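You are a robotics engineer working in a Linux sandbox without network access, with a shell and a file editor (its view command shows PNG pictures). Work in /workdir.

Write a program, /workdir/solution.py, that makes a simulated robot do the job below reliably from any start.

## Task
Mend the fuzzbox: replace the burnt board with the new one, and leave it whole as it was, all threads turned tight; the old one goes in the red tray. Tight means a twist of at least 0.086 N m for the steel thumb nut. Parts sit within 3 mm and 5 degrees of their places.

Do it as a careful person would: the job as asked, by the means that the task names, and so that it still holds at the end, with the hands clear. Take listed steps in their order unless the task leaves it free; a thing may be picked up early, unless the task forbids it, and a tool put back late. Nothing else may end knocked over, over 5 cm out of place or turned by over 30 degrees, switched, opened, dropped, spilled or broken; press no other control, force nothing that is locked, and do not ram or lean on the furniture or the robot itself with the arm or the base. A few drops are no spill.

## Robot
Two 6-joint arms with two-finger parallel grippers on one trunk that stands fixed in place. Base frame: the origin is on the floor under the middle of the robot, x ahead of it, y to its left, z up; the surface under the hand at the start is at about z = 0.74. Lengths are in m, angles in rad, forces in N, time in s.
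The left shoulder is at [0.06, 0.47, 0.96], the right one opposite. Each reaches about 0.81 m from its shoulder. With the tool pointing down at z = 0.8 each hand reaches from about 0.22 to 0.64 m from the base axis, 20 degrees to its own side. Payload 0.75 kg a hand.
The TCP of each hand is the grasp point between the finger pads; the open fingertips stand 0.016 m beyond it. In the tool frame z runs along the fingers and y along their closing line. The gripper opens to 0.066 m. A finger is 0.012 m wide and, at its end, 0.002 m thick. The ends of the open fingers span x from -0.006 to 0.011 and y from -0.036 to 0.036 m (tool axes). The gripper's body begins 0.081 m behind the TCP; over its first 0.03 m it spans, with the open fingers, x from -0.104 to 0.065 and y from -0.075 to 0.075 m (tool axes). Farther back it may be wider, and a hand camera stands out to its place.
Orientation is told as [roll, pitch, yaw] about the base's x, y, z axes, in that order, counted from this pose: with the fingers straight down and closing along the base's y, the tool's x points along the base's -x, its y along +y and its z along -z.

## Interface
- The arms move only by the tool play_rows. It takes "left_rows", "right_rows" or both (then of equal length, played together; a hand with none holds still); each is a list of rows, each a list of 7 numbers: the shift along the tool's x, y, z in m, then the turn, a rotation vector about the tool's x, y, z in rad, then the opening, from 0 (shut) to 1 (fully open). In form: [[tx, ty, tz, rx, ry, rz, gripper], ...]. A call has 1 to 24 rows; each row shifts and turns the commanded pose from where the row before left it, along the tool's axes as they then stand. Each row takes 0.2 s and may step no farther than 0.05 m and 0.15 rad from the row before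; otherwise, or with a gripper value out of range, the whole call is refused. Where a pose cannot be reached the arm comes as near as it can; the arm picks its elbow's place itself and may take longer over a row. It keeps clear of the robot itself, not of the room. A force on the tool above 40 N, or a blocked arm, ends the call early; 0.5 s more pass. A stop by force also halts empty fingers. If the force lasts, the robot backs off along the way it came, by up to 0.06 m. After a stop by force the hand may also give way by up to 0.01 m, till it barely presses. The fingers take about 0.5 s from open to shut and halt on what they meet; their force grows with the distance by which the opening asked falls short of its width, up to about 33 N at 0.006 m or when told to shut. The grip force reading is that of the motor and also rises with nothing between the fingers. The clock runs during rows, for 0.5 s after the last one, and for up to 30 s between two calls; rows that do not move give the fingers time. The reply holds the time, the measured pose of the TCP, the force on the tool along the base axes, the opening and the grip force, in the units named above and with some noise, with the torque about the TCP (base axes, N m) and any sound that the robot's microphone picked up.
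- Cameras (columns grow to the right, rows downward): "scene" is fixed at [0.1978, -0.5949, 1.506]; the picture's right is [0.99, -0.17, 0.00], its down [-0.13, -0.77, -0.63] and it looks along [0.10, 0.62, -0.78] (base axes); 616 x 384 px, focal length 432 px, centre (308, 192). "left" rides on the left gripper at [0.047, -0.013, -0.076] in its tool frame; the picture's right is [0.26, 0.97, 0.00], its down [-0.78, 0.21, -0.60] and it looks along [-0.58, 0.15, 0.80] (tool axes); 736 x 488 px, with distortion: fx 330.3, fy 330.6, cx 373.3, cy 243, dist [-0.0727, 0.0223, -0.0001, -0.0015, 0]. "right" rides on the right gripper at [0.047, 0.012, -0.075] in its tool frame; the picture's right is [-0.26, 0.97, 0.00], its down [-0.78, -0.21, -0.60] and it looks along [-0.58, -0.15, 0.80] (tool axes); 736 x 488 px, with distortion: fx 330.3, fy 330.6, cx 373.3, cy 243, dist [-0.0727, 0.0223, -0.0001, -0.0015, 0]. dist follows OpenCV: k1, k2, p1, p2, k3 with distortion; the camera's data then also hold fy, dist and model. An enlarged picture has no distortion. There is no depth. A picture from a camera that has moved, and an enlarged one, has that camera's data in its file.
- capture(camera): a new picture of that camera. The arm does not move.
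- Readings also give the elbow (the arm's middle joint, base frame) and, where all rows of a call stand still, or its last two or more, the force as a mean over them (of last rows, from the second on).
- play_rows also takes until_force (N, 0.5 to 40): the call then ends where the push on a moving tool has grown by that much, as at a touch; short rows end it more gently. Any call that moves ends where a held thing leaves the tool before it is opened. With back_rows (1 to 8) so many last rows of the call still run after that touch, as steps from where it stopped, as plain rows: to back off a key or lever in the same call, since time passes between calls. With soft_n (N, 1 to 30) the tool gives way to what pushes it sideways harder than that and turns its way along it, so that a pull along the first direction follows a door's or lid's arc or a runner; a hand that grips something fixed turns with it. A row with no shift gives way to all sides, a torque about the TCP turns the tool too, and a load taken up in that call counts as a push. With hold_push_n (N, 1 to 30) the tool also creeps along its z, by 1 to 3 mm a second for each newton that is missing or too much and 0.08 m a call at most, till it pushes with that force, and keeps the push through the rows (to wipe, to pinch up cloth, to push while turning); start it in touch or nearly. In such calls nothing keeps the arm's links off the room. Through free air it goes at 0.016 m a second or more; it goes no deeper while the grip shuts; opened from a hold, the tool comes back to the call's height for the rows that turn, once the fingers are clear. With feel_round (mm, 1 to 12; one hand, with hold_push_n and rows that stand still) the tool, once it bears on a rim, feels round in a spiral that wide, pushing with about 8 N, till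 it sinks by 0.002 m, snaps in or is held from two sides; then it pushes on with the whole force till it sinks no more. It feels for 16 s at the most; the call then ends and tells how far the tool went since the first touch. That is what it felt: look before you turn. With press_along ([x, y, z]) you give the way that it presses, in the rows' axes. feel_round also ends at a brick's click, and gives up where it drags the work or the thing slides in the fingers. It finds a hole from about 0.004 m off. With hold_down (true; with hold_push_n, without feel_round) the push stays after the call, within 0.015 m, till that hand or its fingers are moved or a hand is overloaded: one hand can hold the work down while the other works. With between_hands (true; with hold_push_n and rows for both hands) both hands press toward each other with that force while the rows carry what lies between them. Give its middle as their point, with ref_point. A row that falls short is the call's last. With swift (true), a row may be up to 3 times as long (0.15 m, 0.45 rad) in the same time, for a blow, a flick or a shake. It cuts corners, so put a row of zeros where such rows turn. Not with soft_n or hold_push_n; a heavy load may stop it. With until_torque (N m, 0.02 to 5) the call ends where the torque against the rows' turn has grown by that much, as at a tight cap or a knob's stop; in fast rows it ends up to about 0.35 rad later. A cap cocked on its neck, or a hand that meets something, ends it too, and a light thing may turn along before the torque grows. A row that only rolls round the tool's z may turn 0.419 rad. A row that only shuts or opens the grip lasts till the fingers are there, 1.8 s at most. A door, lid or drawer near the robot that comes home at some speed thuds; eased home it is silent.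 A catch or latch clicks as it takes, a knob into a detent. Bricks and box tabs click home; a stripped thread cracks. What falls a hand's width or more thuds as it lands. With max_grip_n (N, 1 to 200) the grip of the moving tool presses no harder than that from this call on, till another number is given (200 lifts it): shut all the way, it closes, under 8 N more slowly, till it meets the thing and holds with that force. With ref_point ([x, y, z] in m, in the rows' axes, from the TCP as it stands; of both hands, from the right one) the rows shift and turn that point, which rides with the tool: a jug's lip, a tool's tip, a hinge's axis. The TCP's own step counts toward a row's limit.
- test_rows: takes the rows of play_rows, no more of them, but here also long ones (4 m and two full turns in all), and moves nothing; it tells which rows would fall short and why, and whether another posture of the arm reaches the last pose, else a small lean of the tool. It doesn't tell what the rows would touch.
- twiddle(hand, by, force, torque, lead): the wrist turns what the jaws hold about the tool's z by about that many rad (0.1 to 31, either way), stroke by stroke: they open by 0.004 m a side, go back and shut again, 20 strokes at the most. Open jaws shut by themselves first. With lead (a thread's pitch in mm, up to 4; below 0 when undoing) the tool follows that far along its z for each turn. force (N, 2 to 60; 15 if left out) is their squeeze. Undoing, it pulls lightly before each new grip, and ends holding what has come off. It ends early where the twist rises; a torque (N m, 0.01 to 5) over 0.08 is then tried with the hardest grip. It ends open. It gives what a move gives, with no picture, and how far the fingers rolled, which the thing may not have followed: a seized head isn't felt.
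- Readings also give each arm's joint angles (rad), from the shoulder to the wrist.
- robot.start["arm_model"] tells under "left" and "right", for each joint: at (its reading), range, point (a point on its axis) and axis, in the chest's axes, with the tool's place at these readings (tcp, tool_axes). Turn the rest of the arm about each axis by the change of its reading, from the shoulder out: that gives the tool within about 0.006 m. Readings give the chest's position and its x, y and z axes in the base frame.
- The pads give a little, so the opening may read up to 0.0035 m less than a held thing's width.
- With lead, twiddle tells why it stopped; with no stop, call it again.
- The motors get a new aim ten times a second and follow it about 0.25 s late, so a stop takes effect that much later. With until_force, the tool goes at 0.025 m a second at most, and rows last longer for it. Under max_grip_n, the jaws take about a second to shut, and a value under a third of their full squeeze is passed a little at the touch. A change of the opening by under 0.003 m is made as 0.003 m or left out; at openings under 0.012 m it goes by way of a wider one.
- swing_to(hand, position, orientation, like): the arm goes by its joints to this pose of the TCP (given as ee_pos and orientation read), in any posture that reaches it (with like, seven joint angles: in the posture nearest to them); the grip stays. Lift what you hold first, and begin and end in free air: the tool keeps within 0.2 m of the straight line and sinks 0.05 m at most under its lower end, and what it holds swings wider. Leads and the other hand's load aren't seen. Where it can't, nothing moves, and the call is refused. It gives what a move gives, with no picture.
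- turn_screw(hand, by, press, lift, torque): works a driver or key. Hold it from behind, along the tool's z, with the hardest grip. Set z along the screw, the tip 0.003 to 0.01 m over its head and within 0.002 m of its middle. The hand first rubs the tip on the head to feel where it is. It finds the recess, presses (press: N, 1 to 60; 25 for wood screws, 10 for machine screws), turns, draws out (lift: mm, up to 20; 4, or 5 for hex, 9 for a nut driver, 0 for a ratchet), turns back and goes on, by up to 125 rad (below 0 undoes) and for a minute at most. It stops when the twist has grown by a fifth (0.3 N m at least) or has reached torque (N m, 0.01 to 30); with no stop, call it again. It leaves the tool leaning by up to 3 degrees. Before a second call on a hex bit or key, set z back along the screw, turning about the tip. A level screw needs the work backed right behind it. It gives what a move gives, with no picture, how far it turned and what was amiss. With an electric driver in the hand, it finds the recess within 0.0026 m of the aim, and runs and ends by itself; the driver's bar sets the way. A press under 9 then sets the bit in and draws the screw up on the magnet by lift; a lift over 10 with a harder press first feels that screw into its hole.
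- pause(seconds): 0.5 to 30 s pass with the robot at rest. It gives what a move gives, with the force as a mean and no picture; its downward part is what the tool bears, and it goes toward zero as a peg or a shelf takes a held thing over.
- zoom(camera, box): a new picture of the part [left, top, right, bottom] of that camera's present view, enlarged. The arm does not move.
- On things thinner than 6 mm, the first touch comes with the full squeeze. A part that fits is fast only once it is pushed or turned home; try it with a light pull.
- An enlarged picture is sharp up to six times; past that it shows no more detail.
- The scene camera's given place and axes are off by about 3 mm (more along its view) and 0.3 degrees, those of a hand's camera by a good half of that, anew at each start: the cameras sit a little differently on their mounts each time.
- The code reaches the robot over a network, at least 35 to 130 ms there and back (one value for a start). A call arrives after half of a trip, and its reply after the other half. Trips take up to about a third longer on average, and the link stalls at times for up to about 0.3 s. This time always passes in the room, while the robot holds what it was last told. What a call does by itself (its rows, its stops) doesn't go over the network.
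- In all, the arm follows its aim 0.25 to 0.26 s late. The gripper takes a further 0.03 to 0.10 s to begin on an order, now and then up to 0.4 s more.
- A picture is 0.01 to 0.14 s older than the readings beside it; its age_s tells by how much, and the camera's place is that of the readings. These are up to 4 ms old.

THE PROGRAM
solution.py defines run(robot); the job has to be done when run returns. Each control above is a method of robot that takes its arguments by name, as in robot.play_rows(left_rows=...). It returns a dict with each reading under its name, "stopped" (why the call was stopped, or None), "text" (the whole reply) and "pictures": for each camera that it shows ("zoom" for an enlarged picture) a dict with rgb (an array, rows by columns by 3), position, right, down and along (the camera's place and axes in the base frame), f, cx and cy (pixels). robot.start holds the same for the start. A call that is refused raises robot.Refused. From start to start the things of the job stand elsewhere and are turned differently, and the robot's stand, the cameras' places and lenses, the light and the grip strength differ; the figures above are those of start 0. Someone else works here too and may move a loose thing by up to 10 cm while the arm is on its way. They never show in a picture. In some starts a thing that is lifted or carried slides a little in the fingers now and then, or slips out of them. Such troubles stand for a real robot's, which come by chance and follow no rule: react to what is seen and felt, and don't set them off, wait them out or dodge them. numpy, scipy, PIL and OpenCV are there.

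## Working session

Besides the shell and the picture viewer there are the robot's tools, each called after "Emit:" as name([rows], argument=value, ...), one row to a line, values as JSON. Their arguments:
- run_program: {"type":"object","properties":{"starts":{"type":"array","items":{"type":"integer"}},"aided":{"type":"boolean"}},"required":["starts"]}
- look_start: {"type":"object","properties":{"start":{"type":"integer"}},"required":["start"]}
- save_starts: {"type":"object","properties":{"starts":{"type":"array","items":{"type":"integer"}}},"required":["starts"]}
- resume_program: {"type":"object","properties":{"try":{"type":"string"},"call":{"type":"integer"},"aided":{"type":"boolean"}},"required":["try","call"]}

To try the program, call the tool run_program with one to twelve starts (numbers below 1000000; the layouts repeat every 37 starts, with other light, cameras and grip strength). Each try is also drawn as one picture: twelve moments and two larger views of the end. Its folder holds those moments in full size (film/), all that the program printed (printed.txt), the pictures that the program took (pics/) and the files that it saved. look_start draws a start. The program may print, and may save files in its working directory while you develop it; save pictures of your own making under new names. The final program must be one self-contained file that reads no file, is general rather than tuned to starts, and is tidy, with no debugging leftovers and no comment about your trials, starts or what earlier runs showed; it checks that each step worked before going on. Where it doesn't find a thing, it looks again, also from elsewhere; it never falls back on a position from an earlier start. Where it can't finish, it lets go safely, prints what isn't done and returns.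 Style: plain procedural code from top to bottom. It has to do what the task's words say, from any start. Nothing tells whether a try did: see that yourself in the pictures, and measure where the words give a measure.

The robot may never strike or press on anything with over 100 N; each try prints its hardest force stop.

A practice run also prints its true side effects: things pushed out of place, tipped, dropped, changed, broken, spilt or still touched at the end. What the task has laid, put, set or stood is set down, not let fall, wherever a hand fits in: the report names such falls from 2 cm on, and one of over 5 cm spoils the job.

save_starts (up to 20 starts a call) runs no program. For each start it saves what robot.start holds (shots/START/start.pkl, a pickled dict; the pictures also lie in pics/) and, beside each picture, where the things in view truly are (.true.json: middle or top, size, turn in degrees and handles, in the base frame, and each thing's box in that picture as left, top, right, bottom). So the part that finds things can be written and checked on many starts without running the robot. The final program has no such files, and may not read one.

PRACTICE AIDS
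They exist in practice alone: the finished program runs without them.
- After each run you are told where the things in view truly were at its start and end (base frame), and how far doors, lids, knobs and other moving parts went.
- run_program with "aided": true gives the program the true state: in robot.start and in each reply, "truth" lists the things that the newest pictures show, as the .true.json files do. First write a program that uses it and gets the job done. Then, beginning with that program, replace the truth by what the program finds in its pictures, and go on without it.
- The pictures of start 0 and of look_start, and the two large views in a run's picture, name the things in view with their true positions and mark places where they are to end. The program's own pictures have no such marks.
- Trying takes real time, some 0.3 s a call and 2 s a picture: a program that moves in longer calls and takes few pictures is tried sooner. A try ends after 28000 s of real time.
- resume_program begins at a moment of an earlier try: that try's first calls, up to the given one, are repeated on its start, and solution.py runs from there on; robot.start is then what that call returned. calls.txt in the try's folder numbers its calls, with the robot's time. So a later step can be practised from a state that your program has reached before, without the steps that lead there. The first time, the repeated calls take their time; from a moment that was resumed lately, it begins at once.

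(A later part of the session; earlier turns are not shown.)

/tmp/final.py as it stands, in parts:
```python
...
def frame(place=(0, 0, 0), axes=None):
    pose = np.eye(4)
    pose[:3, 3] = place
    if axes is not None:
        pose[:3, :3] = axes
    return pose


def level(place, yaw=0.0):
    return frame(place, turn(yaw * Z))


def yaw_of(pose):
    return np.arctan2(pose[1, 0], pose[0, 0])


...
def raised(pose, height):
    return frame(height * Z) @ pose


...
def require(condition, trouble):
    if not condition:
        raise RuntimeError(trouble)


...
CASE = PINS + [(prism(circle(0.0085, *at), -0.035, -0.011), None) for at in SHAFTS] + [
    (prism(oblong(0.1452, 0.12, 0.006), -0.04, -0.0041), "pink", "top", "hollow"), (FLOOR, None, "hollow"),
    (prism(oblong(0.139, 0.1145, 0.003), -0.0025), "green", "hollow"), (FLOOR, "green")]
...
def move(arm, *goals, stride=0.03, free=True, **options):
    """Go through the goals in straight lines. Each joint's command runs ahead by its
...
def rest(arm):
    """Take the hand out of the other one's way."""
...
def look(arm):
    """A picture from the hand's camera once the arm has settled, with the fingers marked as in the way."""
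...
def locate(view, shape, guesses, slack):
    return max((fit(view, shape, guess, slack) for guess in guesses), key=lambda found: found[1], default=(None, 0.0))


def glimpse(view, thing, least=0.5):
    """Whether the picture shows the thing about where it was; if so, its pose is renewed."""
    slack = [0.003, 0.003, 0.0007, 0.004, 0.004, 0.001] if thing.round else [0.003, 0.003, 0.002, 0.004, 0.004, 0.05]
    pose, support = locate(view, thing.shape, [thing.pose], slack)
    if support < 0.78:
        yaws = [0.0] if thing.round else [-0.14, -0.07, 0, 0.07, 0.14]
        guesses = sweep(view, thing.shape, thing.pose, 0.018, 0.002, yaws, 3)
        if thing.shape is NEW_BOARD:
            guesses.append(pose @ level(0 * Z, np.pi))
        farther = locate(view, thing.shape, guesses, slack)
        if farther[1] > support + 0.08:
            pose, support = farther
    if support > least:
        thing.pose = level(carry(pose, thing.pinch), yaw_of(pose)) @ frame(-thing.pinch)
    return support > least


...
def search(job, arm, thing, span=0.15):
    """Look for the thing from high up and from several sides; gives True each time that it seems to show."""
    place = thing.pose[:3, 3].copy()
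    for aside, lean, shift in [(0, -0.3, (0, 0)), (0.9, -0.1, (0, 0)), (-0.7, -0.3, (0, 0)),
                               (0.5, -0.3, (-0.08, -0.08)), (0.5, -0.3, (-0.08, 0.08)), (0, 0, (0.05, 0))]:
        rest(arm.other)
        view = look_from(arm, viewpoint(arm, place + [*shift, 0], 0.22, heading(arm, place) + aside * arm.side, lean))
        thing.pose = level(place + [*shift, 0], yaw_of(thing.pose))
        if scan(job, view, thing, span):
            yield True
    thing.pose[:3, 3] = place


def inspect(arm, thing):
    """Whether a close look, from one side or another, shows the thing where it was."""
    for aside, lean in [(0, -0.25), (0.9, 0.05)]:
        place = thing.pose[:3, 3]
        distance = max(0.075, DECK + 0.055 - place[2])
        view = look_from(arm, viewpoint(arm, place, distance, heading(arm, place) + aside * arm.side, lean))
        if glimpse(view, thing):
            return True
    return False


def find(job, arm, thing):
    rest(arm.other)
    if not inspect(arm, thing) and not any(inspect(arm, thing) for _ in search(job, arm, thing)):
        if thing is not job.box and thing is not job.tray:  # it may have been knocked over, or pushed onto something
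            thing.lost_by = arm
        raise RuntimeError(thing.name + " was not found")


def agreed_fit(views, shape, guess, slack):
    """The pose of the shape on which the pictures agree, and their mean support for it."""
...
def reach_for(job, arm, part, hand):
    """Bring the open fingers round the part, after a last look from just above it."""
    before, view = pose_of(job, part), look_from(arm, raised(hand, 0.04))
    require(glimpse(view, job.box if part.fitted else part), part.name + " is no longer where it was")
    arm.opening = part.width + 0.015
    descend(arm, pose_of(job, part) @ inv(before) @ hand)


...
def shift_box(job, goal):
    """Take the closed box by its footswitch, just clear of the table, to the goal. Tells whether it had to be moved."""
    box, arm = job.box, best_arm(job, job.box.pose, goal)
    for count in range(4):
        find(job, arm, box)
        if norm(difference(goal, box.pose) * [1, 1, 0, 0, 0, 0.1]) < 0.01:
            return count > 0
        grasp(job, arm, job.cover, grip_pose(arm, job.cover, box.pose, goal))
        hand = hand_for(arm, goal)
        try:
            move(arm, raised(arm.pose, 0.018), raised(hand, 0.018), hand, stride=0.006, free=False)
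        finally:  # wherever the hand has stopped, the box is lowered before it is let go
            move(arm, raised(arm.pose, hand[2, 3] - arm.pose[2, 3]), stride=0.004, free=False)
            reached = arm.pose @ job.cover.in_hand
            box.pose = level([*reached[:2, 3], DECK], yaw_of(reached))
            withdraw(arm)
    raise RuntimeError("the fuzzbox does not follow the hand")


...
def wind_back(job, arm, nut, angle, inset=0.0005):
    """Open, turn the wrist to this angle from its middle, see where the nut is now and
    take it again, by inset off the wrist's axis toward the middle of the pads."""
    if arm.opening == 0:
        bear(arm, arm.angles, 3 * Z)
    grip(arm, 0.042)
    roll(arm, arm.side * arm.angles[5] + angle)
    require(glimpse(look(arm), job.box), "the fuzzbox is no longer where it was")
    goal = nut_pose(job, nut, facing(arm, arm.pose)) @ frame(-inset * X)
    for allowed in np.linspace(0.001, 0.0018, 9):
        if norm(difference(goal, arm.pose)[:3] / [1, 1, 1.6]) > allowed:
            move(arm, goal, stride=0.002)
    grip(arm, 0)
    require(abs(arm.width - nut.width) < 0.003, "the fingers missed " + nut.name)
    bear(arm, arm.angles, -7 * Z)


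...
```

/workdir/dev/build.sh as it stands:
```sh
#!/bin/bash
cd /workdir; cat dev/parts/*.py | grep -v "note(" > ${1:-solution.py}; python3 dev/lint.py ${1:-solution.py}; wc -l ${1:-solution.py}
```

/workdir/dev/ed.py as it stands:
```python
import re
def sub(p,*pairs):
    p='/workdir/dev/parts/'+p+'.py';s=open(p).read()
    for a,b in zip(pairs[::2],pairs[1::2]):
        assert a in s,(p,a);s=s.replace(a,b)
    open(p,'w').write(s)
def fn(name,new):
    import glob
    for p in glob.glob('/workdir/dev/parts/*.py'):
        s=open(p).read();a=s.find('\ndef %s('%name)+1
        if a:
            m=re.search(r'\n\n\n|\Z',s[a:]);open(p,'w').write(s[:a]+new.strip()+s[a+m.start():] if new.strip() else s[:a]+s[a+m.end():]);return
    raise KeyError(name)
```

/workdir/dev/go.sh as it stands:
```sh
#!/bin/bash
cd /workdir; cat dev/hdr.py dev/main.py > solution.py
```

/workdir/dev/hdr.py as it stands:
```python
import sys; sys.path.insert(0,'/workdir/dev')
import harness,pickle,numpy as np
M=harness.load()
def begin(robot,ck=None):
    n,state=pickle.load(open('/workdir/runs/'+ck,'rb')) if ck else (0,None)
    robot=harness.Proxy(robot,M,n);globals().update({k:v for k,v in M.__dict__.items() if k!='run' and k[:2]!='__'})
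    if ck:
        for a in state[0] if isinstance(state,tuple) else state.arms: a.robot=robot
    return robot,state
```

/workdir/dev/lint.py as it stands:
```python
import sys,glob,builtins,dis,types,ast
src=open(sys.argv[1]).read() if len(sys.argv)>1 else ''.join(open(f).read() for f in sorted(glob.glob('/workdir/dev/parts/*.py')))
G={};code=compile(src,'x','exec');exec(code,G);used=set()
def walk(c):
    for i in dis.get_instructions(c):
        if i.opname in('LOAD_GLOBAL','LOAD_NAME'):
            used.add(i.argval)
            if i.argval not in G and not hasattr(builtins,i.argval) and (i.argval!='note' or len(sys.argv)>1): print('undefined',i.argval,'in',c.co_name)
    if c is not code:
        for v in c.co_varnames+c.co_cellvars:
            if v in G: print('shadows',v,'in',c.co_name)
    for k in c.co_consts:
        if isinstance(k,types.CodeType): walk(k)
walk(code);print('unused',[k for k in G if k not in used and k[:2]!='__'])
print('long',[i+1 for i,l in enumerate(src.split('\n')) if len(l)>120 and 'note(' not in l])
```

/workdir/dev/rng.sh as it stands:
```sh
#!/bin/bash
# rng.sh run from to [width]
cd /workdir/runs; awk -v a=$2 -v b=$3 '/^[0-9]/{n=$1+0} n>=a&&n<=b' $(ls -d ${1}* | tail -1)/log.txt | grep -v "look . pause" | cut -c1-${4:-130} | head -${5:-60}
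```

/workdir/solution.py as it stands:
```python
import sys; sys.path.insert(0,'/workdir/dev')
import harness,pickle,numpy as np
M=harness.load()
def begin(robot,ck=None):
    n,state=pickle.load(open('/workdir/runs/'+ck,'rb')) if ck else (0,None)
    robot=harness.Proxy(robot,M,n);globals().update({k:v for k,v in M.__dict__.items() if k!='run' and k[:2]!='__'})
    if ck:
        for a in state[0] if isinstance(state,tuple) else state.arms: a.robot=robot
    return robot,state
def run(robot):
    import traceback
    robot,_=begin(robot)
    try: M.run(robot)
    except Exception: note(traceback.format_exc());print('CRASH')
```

```bash
cd /workdir/dev; PYTHONPATH=. python3 - <<'E'
from ed import *
sub('50_find',
'''    pose, support = locate(view, thing.shape, [thing.pose], slack)
''','''    ways = [0 * X] + [X, -X, Y, -Y] * (thing.shape is CASE)  # whose walls show several edges side by side
    pose, support = locate(view, thing.shape, [thing.pose @ frame(0.003 * way) for way in ways], slack)
''',
'''    place = thing.pose[:3, 3].copy()
    for aside, lean, shift''','''    place, yaw = thing.pose[:3, 3], yaw_of(thing.pose)
    for aside, lean, shift''',
'''level(place + [*shift, 0], yaw_of(thing.pose))''','''level(place + [*shift, 0], yaw)''',
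'''    thing.pose[:3, 3] = place
''','''    thing.pose = level(place, yaw)
''',
'def inspect(arm, thing):','def inspect(arm, thing, least=0.5):',
'''        if glimpse(view, thing):
            return True
    return False''','''        if glimpse(view, thing, least):
            return True
    return False''')
fn('find','''def find(job, arm, thing):
    """Look where the thing was; a faint match counts only once a search has found no better one."""
    rest(arm.other)
    if inspect(arm, thing, 0.6) or any(inspect(arm, thing) for _ in search(job, arm, thing)) or inspect(arm, thing):
        return
    if thing is not job.box and thing is not job.tray:  # it may have been knocked over, or pushed onto something
        thing.lost_by = arm
    raise RuntimeError(thing.name + " was not found")
''')
sub('60_hand','require(glimpse(view, job.box if part.fitted else part), part','require(glimpse(view, job.box if part.fitted else part, 0.42), part')
sub('70_job','require(glimpse(look(arm), job.box), "the','require(glimpse(look(arm), job.box, 0.35), "the')
E
./build.sh /tmp/final.py; ./rng.sh 050_start124 1020 1058 170 60; ./rng.sh 050_start131 985 1000 170
```

```text
unused ['run']
long []
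1529 /tmp/final.py
  see 1021 glimpse fuzzbox sup 0.79 at [373.7   4.7 783.2] d [-0.1 -0.1 -0.2 -0.1  0.  -0.1]
1022 1661s look_from l [347.1  11.1 844.7] F [ 0 -2  3] Tz 0.13 w 66.1/0
  see 1024 glimpse fuzzbox sup 0.84 at [373.9   5.  783.9] d [ 0.3  0.4  0.7  0.1 -0.2  0.1]
1025 1664s reach_for l [346.2  12.6 833.8] F [ 1 -2  3] Tz 0.06 w 26.9/0
1026 1665s reach_for l [346.   13.2 821.2] F [ 2 -1  3] Tz 0.01 w 26.9/0
1027 1666s reach_for l [345.2  12.8 810.3] F [ 2 -2  3] Tz -0.04 w 26.9/0
1028 1668s reach_for l [345.5  12.9 803.8] F [1 0 3] Tz -0.09 w 26.9/0
1029 1669s take_hold l [345.5  12.9 803.6] F [-2  2  4] Tz -0.1 w 11.9/31
1030 1672s shift_box l [331.   -8.3 818.6] F [-4  7  0] Tz 0.02 w 0.0/24 stopped in row 12 (left hand): the held thing left the tool; the commanded pose is now the measur
1031 1673s shift_box l [332.3  -9.6 818.3] F [ 0  3 20] Tz -0.07 w 0.0/24
1032 1675s let_go l [332.1 -10.2 818.7] F [ 3 -5  4] Tz 0.02 w 0.0/24
1033 1676s let_go l [331.9  -9.7 819.6] F [-6 11  0] Tz 0.04 w 14.0/0
1034 1678s withdraw l [331.1  -9.4 850.9] F [ 0  0 -5] Tz 0.06 w 14.0/0
TROUBLE put_back_box the left hand was stopped: stopped in row 12 (left hand): the held thing left the tool; the commanded pose is now the measured one
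1035 1679s rest l [330.5  -8.5 879.9] F [ 0  1 -4] Tz -0.04 w 14.0/0
1036 1682s swing l swing_to [300.6 383.3 973.5] F [ 5 -4  2] Tz 0.15 w 14.0/0
1037 1682s swing r swing_to [ 303.6 -379.4  972.8] F [5 1 0] Tz 0.09 w 31.1/0
1038 1686s look_from l [334.2  25.  848.4] F [-5  7  0] Tz 0.12 w 66.1/0
  see 1040 glimpse fuzzbox sup 0.12 at [353.8   1.9 783.8] d [-0.5  0.2  0.8  0.  -0.  -6.9]
  see 1040 glimpse fuzzbox sup 0.84 at [355.6   4.2 783.5] d [  1.2   2.5   0.5  -0.1   0.1 -13.3]
1041 1690s look_from l [331.5  -2.9 845.6] F [ 1 -1  3] Tz 0.09 w 66.1/0
  see 1043 glimpse fuzzbox sup 0.86 at [355.8   4.4 783.3] d [ 0.2  0.3 -0.2  0.  -0.1  0.3]
1044 1692s reach_for l [329.7  -1.6 835. ] F [ 1 -2  3] Tz -0.05 w 26.9/0
1045 1694s reach_for l [330.4  -0.3 819. ] F [ 1 -2  3] Tz -0.07 w 26.9/0
1046 1695s reach_for l [329.6   0.1 809.2] F [ 1 -2  3] Tz -0.1 w 26.9/0
1047 1696s reach_for l [329.4   0.4 801.5] F [-1  1  3] Tz -0.13 w 26.9/0
1048 1697s take_hold l [329.7   0.4 801.1] F [ 4 -8  7] Tz -0.14 w 12.3/31
1049 1700s shift_box l [328.   -7.8 801.4] F [-5  8  7] Tz -0.09 w 12.3/31
1050 1701s shift_box l [328.   -7.8 801.4] F [-2  4  6] Tz -0.07 w 12.3/31
1051 1702s let_go l [327.9  -7.9 801.4] F [-3  5 -2] Tz 0.03 w 12.3/31
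1052 1703s let_go l [327.6  -7.3 801.4] F [-2  4  0] Tz -0.02 w 26.2/0
1053 1705s withdraw l [327.1  -7.8 833.8] F [-1  0 -5] Tz 0.02 w 26.2/0
1054 1707s look_from l [334.5  25.8 848.1] F [-6 12  0] Tz 0.14 w 66.1/0
  see 1056 glimpse fuzzbox sup 0.75 at [351.3   1.4 783.5] d [ 0.6 -0.8  0.5 -0.1  0.  -1.5]
  see 1056 glimpse fuzzbox sup 0.76 at [351.3   1.4 783.5] d [ 0.6 -0.8  0.5 -0.1  0.  -1.5]
1057 1710s rest l [334.8  24.4 881.9] F [ 0 -1 -4] Tz 0.1 w 66.1/0
1058 1712s swing l swing_to [300.6 383.1 973.9] F [ 6 -3  2] Tz 0.02 w 66.1/0
986 1496s reach_for l [353.1  18.7 835.5] F [ 1 -3  2] Tz 0.1 w 27.0/0
987 1497s reach_for l [353.8  19.6 821.8] F [ 1 -2  3] Tz -0.06 w 27.0/0
988 1499s reach_for l [350.7  20.7 809.8] F [-3  6  1] Tz 0.03 w 27.0/0
989 1500s reach_for l [352.7  18.8 806.7] F [-5  7  2] Tz -0.08 w 27.0/0
990 1501s take_hold l [353.   18.5 806.7] F [-6 10  3] Tz -0.13 w 12.1/33
991 1504s shift_box l [350.8  -6.9 811. ] F [-4  9  0] Tz 0.04 w 0.0/26 stopped in row 13 (left hand): the held thing left the tool; the commanded pose is now the measure
992 1505s shift_box l [352.   -7.3 804.5] F [0 2 2] Tz -0.08 w 0.0/26
993 1506s let_go l [352.8  -7.4 804.1] F [0 1 0] Tz -0.03 w 0.0/26
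994 1507s let_go l [353.1  -7.8 804.2] F [ 2 -3  0] Tz -0.02 w 13.9/0
995 1509s withdraw l [352.8  -6.8 835.4] F [-1  1 -4] Tz 0.03 w 13.9/0
TROUBLE put_back_box the left hand was stopped: stopped in row 13 (left hand): the held thing left the tool; the commanded pose is now the measured one
996 1510s rest l [352.6  -5.5 879.7] F [ 0  0 -4] Tz 0.05 w 13.9/0
997 1512s swing l swing_to [310.5 387.4 975.2] F [ 6 -3  1] Tz -0.01 w 13.9/0
998 1513s swing r swing_to [ 321.7 -369.1  975.1] F [ 1  0 -2] Tz 0.05 w 31.3/0
999 1517s look_from l [358.   25.  851.3] F [-8 14  0] Tz 0.09 w 66.0/0
  see 1001 glimpse fuzzbox sup 0.21 at [364.7   5.8 782.9] d [-2.6  1.9 -0.1  0.   0.  -6.4]
  see 1001 glimpse fuzzbox sup 0.85 at [361.7  16.3 782.9] d [-5.7 12.4 -0.1 -0.  -0.1 -6.3]
```

```bash
cd /workdir/dev; PYTHONPATH=. python3 - <<'E'
from ed import *
sub('70_job','''            move(arm, raised(arm.pose, hand[2, 3] - arm.pose[2, 3]), stride=0.004, free=False)
''','''            if arm.width > 0.004:
                move(arm, raised(arm.pose, hand[2, 3] - arm.pose[2, 3]), stride=0.004, free=False)
''')
E
./build.sh /tmp/final.py; ./go.sh
```

```text
unused ['run']
long []
1530 /tmp/final.py
```

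Emit:
run_program(starts=[136,137,138,139,140,141,142,143,144,145,146,147])

```text
start 136: the program ran to its end; ended at 1458 s after 967 calls; force stops 0; side effects: none; picture: runs/051_start136/film.png
truly, at the start (base frame, m): fuzzbox case middle [0.389, 0.114, 0.769], turned -80.0 degrees; fuzzbox cover middle [0.389, 0.114, 0.793], turned -80.0 degrees; new board middle [0.318, 0.412, 0.756], turned -68.0 degrees; steel thumb nut middle [0.366, 0.168, 0.789], turned -80.0 degrees; steel thumb nut middle [0.385, 0.055, 0.789], turned -80.0 degrees; cream pedal knob middle [0.423, 0.144, 0.793], turned -80.0 degrees; cream pedal knob middle [0.431, 0.097, 0.793], turned -80.0 degrees; red tray top [0.287, -0.153, 0.744], turned -120.0 degrees; red tray middle [0.287, -0.153, 0.752], turned -120.0 degrees; fuzzbox leaflet middle [0.603, 0.132, 0.873], turned -85.0 degrees; blue spares tray middle [0.318, 0.412, 0.746], turned -68.0 degrees; red patch lead middle [0.642, 0.48, 0.748]; red plug middle [0.621, 0.586, 0.751], turned 0.0 degrees; grey cable mat middle [0.68, 0.505, 0.742], turned -90.0 degrees; yellow patch lead middle [0.641, -0.21, 0.748]; red plug middle [0.661, 0.586, 0.751], turned 0.0 degrees
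truly, at the end (base frame, m): fuzzbox case middle [0.384, 0.115, 0.769], turned -81.0 degrees; fuzzbox cover middle [0.385, 0.115, 0.793], turned -81.0 degrees; steel thumb nut middle [0.361, 0.169, 0.789], turned 109.0 degrees; steel thumb nut middle [0.379, 0.057, 0.789], turned 83.0 degrees; cream pedal knob middle [0.418, 0.145, 0.793], turned -76.0 degrees; cream pedal knob middle [0.425, 0.098, 0.793], turned -71.0 degrees; burnt board middle [0.289, -0.153, 0.756], turned -121.0 degrees; red tray top [0.287, -0.153, 0.744], turned -120.0 degrees; blue spares tray middle [0.318, 0.412, 0.746], turned -68.0 degrees; red tray middle [0.287, -0.153, 0.752], turned -120.0 degrees; yellow plug middle [0.621, -0.316, 0.751], turned 0.0 degrees; fuzzbox leaflet middle [0.603, 0.132, 0.873], turned -85.0 degrees; red patch lead middle [0.642, 0.48, 0.748]; yellow plug middle [0.661, -0.316, 0.751], turned 0.0 degrees; red plug middle [0.621, 0.586, 0.751], turned 0.0 degrees; yellow patch lead middle [0.641, -0.21, 0.748]
The fuzzbox is mended.

start 137: the program ran to its end; ended at 1572 s after 1025 calls; force stops 0; side effects: none; picture: runs/051_start137/film.png
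truly, at the start (base frame, m): fuzzbox case middle [0.479, 0.078, 0.769], turned -107.0 degrees; fuzzbox cover middle [0.479, 0.078, 0.793], turned -107.0 degrees; new board middle [0.501, 0.405, 0.756], turned -123.0 degrees; steel thumb nut middle [0.482, 0.137, 0.789], turned -107.0 degrees; steel thumb nut middle [0.449, 0.028, 0.789], turned -107.0 degrees; cream pedal knob middle [0.522, 0.09, 0.793], turned -107.0 degrees; cream pedal knob middle [0.508, 0.044, 0.793], turned -107.0 degrees; red tray top [0.5, -0.195, 0.744], turned -68.0 degrees; red tray middle [0.5, -0.195, 0.752], turned -68.0 degrees; blue spares tray middle [0.501, 0.405, 0.746], turned -123.0 degrees
truly, at the end (base frame, m): fuzzbox case middle [0.475, 0.081, 0.769], turned -107.0 degrees; fuzzbox cover middle [0.476, 0.08, 0.793], turned -107.0 degrees; steel thumb nut middle [0.479, 0.14, 0.789], turned 80.0 degrees; steel thumb nut middle [0.445, 0.031, 0.789], turned 29.0 degrees; cream pedal knob middle [0.519, 0.093, 0.793], turned -100.0 degrees; cream pedal knob middle [0.504, 0.047, 0.793], turned -110.0 degrees; burnt board middle [0.499, -0.196, 0.756], turned -159.0 degrees; red tray top [0.5, -0.195, 0.744], turned -68.0 degrees; blue spares tray middle [0.501, 0.405, 0.746], turned -123.0 degrees; red tray middle [0.5, -0.195, 0.752], turned -68.0 degrees
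The fuzzbox is mended.

start 138: the program ran to its end; ended at 1415 s after 917 calls; force stops 0; side effects: none; picture: runs/051_start138/film.png
truly, at the start (base frame, m): fuzzbox case middle [0.4, -0.058, 0.769], turned -108.0 degrees; fuzzbox cover middle [0.4, -0.058, 0.793], turned -108.0 degrees; new board middle [0.399, 0.27, 0.756], turned -53.0 degrees; steel thumb nut middle [0.404, 0.001, 0.789], turned -108.0 degrees; steel thumb nut middle [0.369, -0.108, 0.789], turned -108.0 degrees; cream pedal knob middle [0.443, -0.047, 0.793], turned -108.0 degrees; cream pedal knob middle [0.428, -0.092, 0.793], turned -108.0 degrees; red tray top [0.43, -0.31, 0.744], turned -76.0 degrees; blue spares tray middle [0.399, 0.27, 0.746], turned -53.0 degrees; red tray middle [0.43, -0.31, 0.752], turned -76.0 degrees; fuzzbox leaflet middle [0.667, -0.003, 0.873], turned -88.0 degrees
truly, at the end (base frame, m): fuzzbox case middle [0.392, -0.057, 0.769], turned -109.0 degrees; fuzzbox cover middle [0.393, -0.058, 0.793], turned -109.0 degrees; steel thumb nut middle [0.398, 0.001, 0.789], turned 68.0 degrees; cream pedal knob middle [0.436, -0.047, 0.793], turned -98.0 degrees; burnt board middle [0.43, -0.311, 0.756], turned -166.0 degrees; red tray top [0.43, -0.31, 0.744], turned -76.0 degrees; red tray middle [0.43, -0.31, 0.752], turned -76.0 degrees; blue spares tray middle [0.399, 0.27, 0.746], turned -53.0 degrees; red plug middle [0.671, 0.436, 0.751], turned 0.0 degrees; yellow plug middle [0.671, -0.466, 0.751], turned 0.0 degrees; yellow patch lead middle [0.691, -0.36, 0.748]; red patch lead middle [0.692, 0.33, 0.748]
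The fuzzbox is mended.

start 139: the program ran to its end; ended at 1527 s after 997 calls; force stops 0; side effects: none; picture: runs/051_start139/film.png
truly, at the start (base frame, m): fuzzbox case middle [0.445, 0.016, 0.769], turned -87.0 degrees; fuzzbox cover middle [0.445, 0.016, 0.793], turned -87.0 degrees; new board middle [0.479, 0.284, 0.756], turned -83.0 degrees; steel thumb nut middle [0.428, 0.073, 0.789], turned -87.0 degrees; steel thumb nut middle [0.434, -0.041, 0.789], turned -87.0 degrees; cream pedal knob middle [0.482, 0.042, 0.793], turned -87.0 degrees; cream pedal knob middle [0.484, -0.006, 0.793], turned -87.0 degrees; red tray top [0.462, -0.274, 0.744], turned -79.0 degrees; red tray middle [0.462, -0.274, 0.752], turned -79.0 degrees; blue spares tray middle [0.479, 0.284, 0.746], turned -83.0 degrees; fuzzbox leaflet middle [0.719, 0.025, 0.873], turned -94.0 degrees
truly, at the end (base frame, m): fuzzbox case middle [0.439, 0.018, 0.769], turned -87.0 degrees; fuzzbox cover middle [0.44, 0.017, 0.793], turned -87.0 degrees; steel thumb nut middle [0.423, 0.074, 0.789], turned 64.0 degrees; steel thumb nut middle [0.428, -0.04, 0.789], turned 101.0 degrees; cream pedal knob middle [0.476, 0.043, 0.793], turned -77.0 degrees; cream pedal knob middle [0.478, -0.005, 0.793], turned -91.0 degrees; burnt board middle [0.465, -0.273, 0.756], turned -170.0 degrees; red tray top [0.462, -0.274, 0.744], turned -79.0 degrees; red tray middle [0.462, -0.274, 0.752], turned -79.0 degrees; blue spares tray middle [0.479, 0.284, 0.746], turned -83.0 degrees
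The fuzzbox is mended.

start 140: the program ran to its end; ended at 1510 s after 977 calls; force stops 0; side effects: none; picture: runs/051_start140/film.png
truly, at the start (base frame, m): fuzzbox case middle [0.366, 0.045, 0.769], turned -90.0 degrees; fuzzbox cover middle [0.366, 0.045, 0.793], turned -90.0 degrees; new board middle [0.388, 0.283, 0.756], turned -67.0 degrees; steel thumb nut middle [0.352, 0.102, 0.789], turned -90.0 degrees; steel thumb nut middle [0.353, -0.012, 0.789], turned -90.0 degrees; cream pedal knob middle [0.404, 0.069, 0.793], turned -90.0 degrees; cream pedal knob middle [0.405, 0.021, 0.793], turned -90.0 degrees; red tray top [0.395, -0.265, 0.744], turned -125.0 degrees; blue spares tray middle [0.388, 0.283, 0.746], turned -67.0 degrees; red tray middle [0.395, -0.265, 0.752], turned -125.0 degrees; fuzzbox leaflet middle [0.614, 0.041, 0.873], turned -95.0 degrees
truly, at the end (base frame, m): fuzzbox case middle [0.362, 0.046, 0.769], turned -90.0 degrees; fuzzbox cover middle [0.362, 0.046, 0.793], turned -90.0 degrees; steel thumb nut middle [0.348, 0.103, 0.789], turned 83.0 degrees; steel thumb nut middle [0.348, -0.011, 0.789], turned 71.0 degrees; cream pedal knob middle [0.4, 0.07, 0.793], turned -82.0 degrees; cream pedal knob middle [0.4, 0.022, 0.793], turned -81.0 degrees; burnt board middle [0.397, -0.266, 0.756], turned -125.0 degrees; red tray top [0.395, -0.265, 0.744], turned -125.0 degrees; blue spares tray middle [0.388, 0.283, 0.746], turned -67.0 degrees; red tray middle [0.395, -0.265, 0.752], turned -125.0 degrees; yellow plug middle [0.621, -0.416, 0.751], turned 0.0 degrees; yellow patch lead middle [0.641, -0.31, 0.748]; red patch lead middle [0.642, 0.38, 0.748]; yellow plug middle [0.661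, -0.416, 0.751], turned 0.0 degrees; black cable mat middle [0.68, -0.335, 0.742], turned -90.0 degrees; grey cable mat middle [0.68, 0.405, 0.742], turned -90.0 degrees
The fuzzbox is mended.

start 141: the program ran to its end; ended at 1535 s after 1006 calls; force stops 0; side effects: none; picture: runs/051_start141/film.png
truly, at the start (base frame, m): fuzzbox case middle [0.398, -0.03, 0.769], turned -105.0 degrees; fuzzbox cover middle [0.398, -0.03, 0.793], turned -105.0 degrees; new board middle [0.359, 0.207, 0.756], turned -123.0 degrees; steel thumb nut middle [0.399, 0.029, 0.789], turned -105.0 degrees; steel thumb nut middle [0.37, -0.081, 0.789], turned -105.0 degrees; cream pedal knob middle [0.441, -0.016, 0.793], turned -105.0 degrees; cream pedal knob middle [0.429, -0.063, 0.793], turned -105.0 degrees; blue spares tray middle [0.359, 0.207, 0.746], turned -123.0 degrees; fuzzbox leaflet middle [0.651, -0.029, 0.873], turned -92.0 degrees; red tray middle [0.406, -0.286, 0.752], turned -110.0 degrees
truly, at the end (base frame, m): fuzzbox case middle [0.394, -0.028, 0.769], turned -101.0 degrees; fuzzbox cover middle [0.394, -0.029, 0.793], turned -101.0 degrees; steel thumb nut middle [0.391, 0.031, 0.789], turned 1.0 degrees; steel thumb nut middle [0.369, -0.081, 0.789], turned 50.0 degrees; cream pedal knob middle [0.436, -0.012, 0.793], turned -91.0 degrees; cream pedal knob middle [0.426, -0.059, 0.793], turned -106.0 degrees; burnt board middle [0.404, -0.283, 0.756], turned -110.0 degrees; red tray top [0.406, -0.286, 0.744], turned -110.0 degrees; red tray middle [0.406, -0.286, 0.752], turned -110.0 degrees; blue spares tray middle [0.359, 0.207, 0.746], turned -123.0 degrees; yellow plug middle [0.671, -0.466, 0.751], turned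 0.0 degrees; red patch lead middle [0.692, 0.33, 0.748]
The fuzzbox is mended.

start 142: the program ran to its end; ended at 1311 s after 846 calls; force stops 0; side effects: none; picture: runs/051_start142/film.png
truly, at the start (base frame, m): fuzzbox case middle [0.402, 0.06, 0.769], turned -109.0 degrees; fuzzbox cover middle [0.402, 0.06, 0.793], turned -109.0 degrees; new board middle [0.373, 0.382, 0.756], turned -72.0 degrees; steel thumb nut middle [0.407, 0.119, 0.789], turned -109.0 degrees; steel thumb nut middle [0.37, 0.011, 0.789], turned -109.0 degrees; cream pedal knob middle [0.445, 0.071, 0.793], turned -109.0 degrees; cream pedal knob middle [0.43, 0.025, 0.793], turned -109.0 degrees; red tray top [0.338, -0.173, 0.744], turned -56.0 degrees; red tray middle [0.338, -0.173, 0.752], turned -56.0 degrees; blue spares tray middle [0.373, 0.382, 0.746], turned -72.0 degrees; fuzzbox leaflet middle [0.639, 0.083, 0.873], turned -87.0 degrees
truly, at the end (base frame, m): fuzzbox case middle [0.383, 0.036, 0.769], turned -101.0 degrees; fuzzbox cover middle [0.383, 0.037, 0.793], turned -101.0 degrees; steel thumb nut middle [0.38, 0.095, 0.789], turned 63.0 degrees; steel thumb nut middle [0.23, -0.382, 0.746], turned 50.0 degrees; cream pedal knob middle [0.449, 0.181, 0.748], turned -83.0 degrees; cream pedal knob middle [0.463, 0.251, 0.748], turned -92.0 degrees; burnt board middle [0.34, -0.172, 0.756], turned -146.0 degrees; red tray top [0.338, -0.173, 0.744], turned -56.0 degrees; blue spares tray middle [0.373, 0.382, 0.746], turned -72.0 degrees; red tray middle [0.338, -0.173, 0.752], turned -56.0 degrees; yellow plug middle [0.671, -0.366, 0.751], turned 0.0 degrees
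Trouble: the right nut is no longer where it was
Trouble: the right hand met something on its way down
Trouble: the right hand met something on its way down
Trouble: the right hand met something on its way down
Not done: put the right nut back on
Not done: tighten the right nut
Not done: push the left knob back on
Not done: push the right knob back on
Not done: put the fuzzbox back in its place

start 143: the program ran to its end; ended at 1624 s after 1039 calls; force stops 0; side effects: none; picture: runs/051_start143/film.png
truly, at the start (base frame, m): fuzzbox case middle [0.323, 0.05, 0.769], turned -52.0 degrees; fuzzbox cover middle [0.323, 0.05, 0.793], turned -52.0 degrees; new board middle [0.372, 0.397, 0.756], turned -85.0 degrees; steel thumb nut middle [0.277, 0.086, 0.789], turned -52.0 degrees; steel thumb nut middle [0.348, -0.003, 0.789], turned -52.0 degrees; cream pedal knob middle [0.338, 0.092, 0.793], turned -52.0 degrees; cream pedal knob middle [0.368, 0.055, 0.793], turned -52.0 degrees; red tray top [0.315, -0.175, 0.744], turned -91.0 degrees; red tray middle [0.315, -0.175, 0.752], turned -91.0 degrees; blue spares tray middle [0.372, 0.397, 0.746], turned -85.0 degrees; fuzzbox leaflet middle [0.591, 0.08, 0.873], turned -91.0 degrees; red patch lead middle [0.642, 0.43, 0.748]; grey cable mat middle [0.68, 0.455, 0.742], turned -90.0 degrees; red plug middle [0.621, 0.536, 0.751], turned 0.0 degrees; blue patch lead middle [0.719, 0.43, 0.748]; red plug middle [0.661, 0.536, 0.751], turned 0.0 degrees
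truly, at the end (base frame, m): fuzzbox case middle [0.321, 0.051, 0.769], turned -53.0 degrees; fuzzbox cover middle [0.321, 0.051, 0.793], turned -53.0 degrees; steel thumb nut middle [0.276, 0.088, 0.789], turned 148.0 degrees; steel thumb nut middle [0.344, -0.003, 0.789], turned 111.0 degrees; cream pedal knob middle [0.337, 0.093, 0.793], turned -57.0 degrees; cream pedal knob middle [0.366, 0.055, 0.793], turned -42.0 degrees; burnt board middle [0.315, -0.177, 0.756], turned -90.0 degrees; red tray top [0.315, -0.175, 0.744], turned -91.0 degrees; blue spares tray middle [0.372, 0.397, 0.746], turned -85.0 degrees; red tray middle [0.315, -0.175, 0.752], turned -91.0 degrees; yellow plug middle [0.621, -0.366, 0.751], turned 0.0 degrees; red patch lead middle [0.642, 0.43, 0.748]; red plug middle [0.621, 0.536, 0.751], turned 0.0 degrees; yellow plug middle [0.661, -0.366, 0.751], turned 0.0 degrees; fuzzbox leaflet middle [0.591, 0.08, 0.873], turned -91.0 degrees; yellow patch lead middle [0.641, -0.26, 0.748]
The fuzzbox is mended.

start 144: the program ran to its end; ended at 1472 s after 967 calls; force stops 0; side effects: none; picture: runs/051_start144/film.png
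truly, at the start (base frame, m): fuzzbox case middle [0.439, 0.109, 0.769], turned -104.0 degrees; fuzzbox cover middle [0.439, 0.109, 0.793], turned -104.0 degrees; new board middle [0.328, 0.388, 0.756], turned -113.0 degrees; steel thumb nut middle [0.44, 0.168, 0.789], turned -104.0 degrees; steel thumb nut middle [0.412, 0.057, 0.789], turned -104.0 degrees; cream pedal knob middle [0.482, 0.123, 0.793], turned -104.0 degrees; cream pedal knob middle [0.47, 0.077, 0.793], turned -104.0 degrees; red tray top [0.331, -0.177, 0.744], turned -54.0 degrees; red tray middle [0.331, -0.177, 0.752], turned -54.0 degrees; blue spares tray middle [0.328, 0.388, 0.746], turned -113.0 degrees; fuzzbox leaflet middle [0.644, 0.131, 0.873], turned -90.0 degrees; red patch lead middle [0.692, 0.48, 0.748]; red plug middle [0.671, 0.586, 0.751], turned 0.0 degrees; yellow patch lead middle [0.691, -0.21, 0.748]; grey cable mat middle [0.73, 0.505, 0.742], turned -90.0 degrees
truly, at the end (base frame, m): fuzzbox case middle [0.435, 0.111, 0.769], turned -104.0 degrees; fuzzbox cover middle [0.435, 0.111, 0.793], turned -104.0 degrees; steel thumb nut middle [0.436, 0.169, 0.789], turned 72.0 degrees; steel thumb nut middle [0.407, 0.059, 0.789], turned 60.0 degrees; cream pedal knob middle [0.478, 0.125, 0.793], turned -106.0 degrees; cream pedal knob middle [0.466, 0.078, 0.793], turned -107.0 degrees; burnt board middle [0.329, -0.179, 0.756], turned -145.0 degrees; red tray top [0.331, -0.177, 0.744], turned -54.0 degrees; blue spares tray middle [0.328, 0.388, 0.746], turned -113.0 degrees; red tray middle [0.331, -0.177, 0.752], turned -54.0 degrees; fuzzbox leaflet middle [0.644, 0.131, 0.873], turned -90.0 degrees; yellow plug middle [0.671, -0.316, 0.751], turned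 0.0 degrees
The fuzzbox is mended.

start 145: the program ran to its end; ended at 1599 s after 1023 calls; force stops 0; side effects: none; picture: runs/051_start145/film.png
truly, at the start (base frame, m): fuzzbox case middle [0.466, 0.138, 0.769], turned -83.0 degrees; fuzzbox cover middle [0.466, 0.138, 0.793], turned -83.0 degrees; new board middle [0.499, 0.401, 0.756], turned -120.0 degrees; steel thumb nut middle [0.444, 0.193, 0.789], turned -83.0 degrees; steel thumb nut middle [0.459, 0.08, 0.789], turned -83.0 degrees; cream pedal knob middle [0.5, 0.167, 0.793], turned -83.0 degrees; cream pedal knob middle [0.506, 0.119, 0.793], turned -83.0 degrees; red tray top [0.422, -0.173, 0.744], turned -71.0 degrees; red tray middle [0.422, -0.173, 0.752], turned -71.0 degrees; blue spares tray middle [0.499, 0.401, 0.746], turned -120.0 degrees; fuzzbox leaflet middle [0.706, 0.121, 0.873], turned -88.0 degrees
truly, at the end (base frame, m): fuzzbox case middle [0.461, 0.139, 0.769], turned -82.0 degrees; fuzzbox cover middle [0.461, 0.139, 0.793], turned -82.0 degrees; steel thumb nut middle [0.439, 0.193, 0.789], turned 89.0 degrees; steel thumb nut middle [0.455, 0.08, 0.789], turned 96.0 degrees; cream pedal knob middle [0.495, 0.168, 0.793], turned -83.0 degrees; cream pedal knob middle [0.502, 0.12, 0.793], turned -72.0 degrees; burnt board middle [0.423, -0.173, 0.756], turned -161.0 degrees; red tray top [0.422, -0.173, 0.744], turned -71.0 degrees; blue spares tray middle [0.499, 0.401, 0.746], turned -120.0 degrees; red tray middle [0.422, -0.173, 0.752], turned -71.0 degrees
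The fuzzbox is mended.

start 146: the program ran to its end; ended at 1545 s after 1001 calls; force stops 0; side effects: none; picture: runs/051_start146/film.png
truly, at the start (base frame, m): fuzzbox case middle [0.326, 0.034, 0.769], turned -82.0 degrees; fuzzbox cover middle [0.326, 0.034, 0.793], turned -82.0 degrees; new board middle [0.343, 0.34, 0.756], turned -63.0 degrees; steel thumb nut middle [0.304, 0.088, 0.789], turned -82.0 degrees; steel thumb nut middle [0.32, -0.025, 0.789], turned -82.0 degrees; cream pedal knob middle [0.36, 0.063, 0.793], turned -82.0 degrees; cream pedal knob middle [0.367, 0.015, 0.793], turned -82.0 degrees; red tray top [0.383, -0.304, 0.744], turned -75.0 degrees; red tray middle [0.383, -0.304, 0.752], turned -75.0 degrees; fuzzbox leaflet middle [0.607, 0.043, 0.873], turned -97.0 degrees; yellow patch lead middle [0.641, -0.31, 0.748]; blue spares tray middle [0.343, 0.34, 0.746], turned -63.0 degrees; black cable mat middle [0.68, -0.335, 0.742], turned -90.0 degrees; green patch lead middle [0.719, -0.31, 0.748]; yellow plug middle [0.661, -0.416, 0.751], turned 0.0 degrees
truly, at the end (base frame, m): fuzzbox case middle [0.32, 0.037, 0.769], turned -84.0 degrees; fuzzbox cover middle [0.321, 0.037, 0.793], turned -84.0 degrees; steel thumb nut middle [0.3, 0.092, 0.789], turned 115.0 degrees; steel thumb nut middle [0.312, -0.021, 0.789], turned 75.0 degrees; cream pedal knob middle [0.356, 0.065, 0.793], turned -77.0 degrees; cream pedal knob middle [0.361, 0.017, 0.793], turned -74.0 degrees; burnt board middle [0.383, -0.306, 0.756], turned -166.0 degrees; red tray top [0.383, -0.304, 0.744], turned -75.0 degrees; blue spares tray middle [0.343, 0.34, 0.746], turned -63.0 degrees; red tray middle [0.383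, -0.304, 0.752], turned -75.0 degrees; yellow plug middle [0.621, -0.416, 0.751], turned 0.0 degrees; red plug middle [0.621, 0.486, 0.751], turned 0.0 degrees; red patch lead middle [0.642, 0.38, 0.748]; yellow patch lead middle [0.641, -0.31, 0.748]; yellow plug middle [0.661, -0.416, 0.751], turned 0.0 degrees; red plug middle [0.661, 0.486, 0.751], turned 0.0 degrees
The fuzzbox is mended.

start 147: the program ran to its end; ended at 1537 s after 996 calls; force stops 0; side effects: none; picture: runs/051_start147/film.png
truly, at the start (base frame, m): fuzzbox case middle [0.462, 0.112, 0.769], turned -102.0 degrees; fuzzbox cover middle [0.462, 0.112, 0.793], turned -102.0 degrees; new board middle [0.454, 0.445, 0.756], turned -105.0 degrees; steel thumb nut middle [0.46, 0.17, 0.789], turned -102.0 degrees; steel thumb nut middle [0.436, 0.059, 0.789], turned -102.0 degrees; cream pedal knob middle [0.504, 0.127, 0.793], turned -102.0 degrees; cream pedal knob middle [0.494, 0.08, 0.793], turned -102.0 degrees; red tray top [0.434, -0.161, 0.744], turned -111.0 degrees; red tray middle [0.434, -0.161, 0.752], turned -111.0 degrees; blue spares tray middle [0.454, 0.445, 0.746], turned -105.0 degrees; fuzzbox leaflet middle [0.716, 0.145, 0.873], turned -96.0 degrees
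truly, at the end (base frame, m): fuzzbox case middle [0.458, 0.114, 0.769], turned -102.0 degrees; fuzzbox cover middle [0.459, 0.114, 0.793], turned -102.0 degrees; steel thumb nut middle [0.456, 0.173, 0.789], turned 92.0 degrees; steel thumb nut middle [0.432, 0.061, 0.789], turned 81.0 degrees; cream pedal knob middle [0.5, 0.129, 0.793], turned -105.0 degrees; cream pedal knob middle [0.49, 0.082, 0.793], turned -106.0 degrees; burnt board middle [0.434, -0.161, 0.756], turned -111.0 degrees; red tray top [0.434, -0.161, 0.744], turned -111.0 degrees; blue spares tray middle [0.454, 0.445, 0.746], turned -105.0 degrees; red tray middle [0.434, -0.161, 0.752], turned -111.0 degrees
The fuzzbox is mended.
```

```bash
cd /workdir/dev; ./rng.sh 051_start142 780 812 260 50; ./rng.sh 051_start138 900 920 170
```

```text
781 1222s wind_back l [381.5  99.9 800.3] F [-5  5  0] Tz 0.02 w 42.2/0
782 1223s wind_back l [383.6  96.4 801.5] F [ 1 -1 -2] Tz -0.04 w 42.2/0
783 1224s wind_back l [383.3  97.2 801.5] F [ 5 -7 -3] Tz 0.06 w 42.2/0
   wind [-0.1 -1.2 -0.4 -0.7 -2.9 -2. ] -0.2
784 1226s wind_back l [382.   98.  801.5] F [ 3 -6  1] Tz 0.03 w 20.4/33
785 1227s wind_back l [382.1  98.1 801.5] F [ 4 -3  5] Tz 0.0 w 20.4/33
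786 1231s screw l until_torque=0.172 [381.8  97.9 801.4] F [-1  1  0] Tz -0.1 w 20.4/34 stopped in row 7 (left hand): the torque grew by the amount asked; the commanded pose is now the measured one STOP
stop {'until_torque': 0.172} -1.8583317917905073 -0.17804455599601848
787 1232s screw l [381.8  98.  801.5] F [-2  2  0] Tz 0.4 w 20.4/33
788 1233s let_go l [381.8  98.  801.5] F [0 0 0] Tz -0.08 w 20.4/33
789 1234s let_go l [381.4  97.5 801.6] F [0 0 0] Tz 0.0 w 34.3/0
790 1236s withdraw l [379.6  98.7 834.1] F [ 0  0 -5] Tz 0.01 w 34.3/0
791 1237s rest l [378.4  99.4 881.9] F [-1  1 -4] Tz -0.01 w 34.3/0
792 1239s swing l swing_to [294.1 372.4 973.8] F [ 6 -3  2] Tz -0.12 w 34.3/0
793 1240s swing r swing_to [ 290.4 -385.9  972.1] F [-1  0  0] Tz -0.03 w 66.0/0
===== 13 put_on the right nut
794 1242s look_from r [ 243.6 -302.3  833. ] F [0 2 3] Tz -0.04 w 66.0/0
  see 796 glimpse right nut sup 0.71 at [ 279.  -296.   739.9] d [-1.2  0.  -0.1 -0.   0.   0. ]
  see 796 glimpse right nut sup 0.80 at [ 278.9 -296.   740. ] d [-1.3 -0.  -0.  -0.   0.  -0. ]
797 1246s look_from r [ 269.7 -298.4  800.4] F [2 1 4] Tz 0.03 w 66.0/0
  see 799 glimpse right nut sup 0.00 at [ 278.9 -296.   740. ] d [ 0.  0.  0.  0.  0. -0.]
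  see 799 glimpse right nut sup 0.00 at [ 280.9 -306.   740. ] d [  2. -10.   0.   0.   0.  -0.]
TROUBLE put_on the right nut is no longer where it was
800 1249s rest r [ 270.8 -299.   886.5] F [-1  1 -6] Tz -0.01 w 66.0/0
801 1250s swing r swing_to [ 286.6 -385.4  964.9] F [ 0  0 -5] Tz -0.11 w 66.0/0
802 1253s look_from r [ 241.9 -303.8  831.2] F [2 1 3] Tz 0.14 w 66.0/0
  see 804 glimpse right nut sup 0.00 at [ 278.9 -296.   740. ] d [ 0.  0.  0.  0.  0. -0.]
  see 804 glimpse right nut sup 0.00 at [ 280.9 -304.   740. ] d [ 2. -8.  0.  0.  0. -0.]
805 1258s look_from r [ 220.4 -275.5  822.4] F [2 1 3] Tz 0.07 w 66.0/0
  see 807 glimpse right nut sup 0.00 at [ 278.9 -296.   740. ] d [ 0.  0.  0.  0.  0. -0.]
  see 807 glimpse right nut sup 0.00 at [ 276.9 -300.   740. ] d [-2. -4.  0.  0.  0. -0.]
808 1262s look_from r [ 215.9 -305.1  950.9] F [-4 -4 -2] Tz -0.15 w 66.0/0
  see 810 scan right nut sup 0.88 at [ 241.9 -376.2  739.4] d [-37.  -80.2  -0.6   0.    0.   -0. ]
811 1266s look_from r [ 204.5 -380.1  834. ] F [1 1 3] Tz 0.02 w 66.0/0
  see 813 glimpse right nut sup 0.73 at [ 241.  -376.2  739.8] d [-0.8  0.  -0.1 -0.   0.   0. ]
  see 813 glimpse right nut sup 0.73 at [ 241.  -376.2  739.8] d [-0.8  0.  -0.1 -0.   0.   0. ]
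900 1392s lower_in r [421.8 -85.4 839.1] F [12 10 -2] Tz 0.11 w 17.2/33
901 1394s lower_in r [421.3 -86.  829.4] F [-2 -2  2] Tz 0.06 w 17.2/33
902 1395s lower_in r [419.9 -85.8 822.5] F [-2 -2  2] Tz -0.05 w 17.2/33
903 1396s lower_in r [420.3 -85.4 819.9] F [2 2 2] Tz -0.11 w 17.2/33
aim the right knob [-0.7  0.4 15.3  3.3  1.  -0.4] [-0.4  0.3  0. ]
904 1400s lower_in r [421.4 -84.9 805.1] F [-1 -3  5] Tz 0.0 w 17.2/33
   over seat 0.5 [ 0.4  0.8  0.5  0.  -0.3  1.2]
905 1401s push_home r [421.4 -84.9 804.8] F [ 3  4 11] Tz -0.04 w 17.2/34
   push 13 0.2
906 1402s push_home r [421.4 -85.  804.8] F [ 3  2 14] Tz -0.04 w 17.2/33
   push 16 0.2
907 1402s push_home r [421.2 -85.3 804.6] F [-3 -3 14] Tz -0.07 w 17.2/34
   push 19 -0.0
908 1403s push_home r [421.3 -85.2 804.7] F [ 1  0 18] Tz -0.07 w 17.2/33
   push 22 0.1
909 1404s push_home r [421.3 -84.7 803.8] F [ 5  6 22] Tz -0.08 w 17.2/32 heard: snap
   push 25 -0.8
910 1406s let_go r [420.5 -85.2 804. ] F [-6 -6 -3] Tz 0.03 w 17.2/33
911 1407s let_go r [421.  -85.  804.1] F [ 1  0 -1] Tz -0.04 w 31.4/0
912 1409s withdraw r [421.3 -85.5 839.5] F [ 0  0 -5] Tz -0.04 w 31.4/0
===== 17 put_back_box the fuzzbox
913 1411s look_from r [371.8 -60.8 856.1] F [1 1 2] Tz 0.01 w 66.0/0
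  see 915 glimpse fuzzbox sup 0.81 at [385.5 -53.8 782.8] d [ 0.1  1.1 -0.4  0.1  0.  -0.1]
916 1413s rest r [370.8 -61.6 883.5] F [-1  0 -5] Tz 0.03 w 66.0/0
917 1415s swing r swing_to [ 307.9 -380.4  976. ] F [6 4 1] Tz -0.01 w 66.0/0
```

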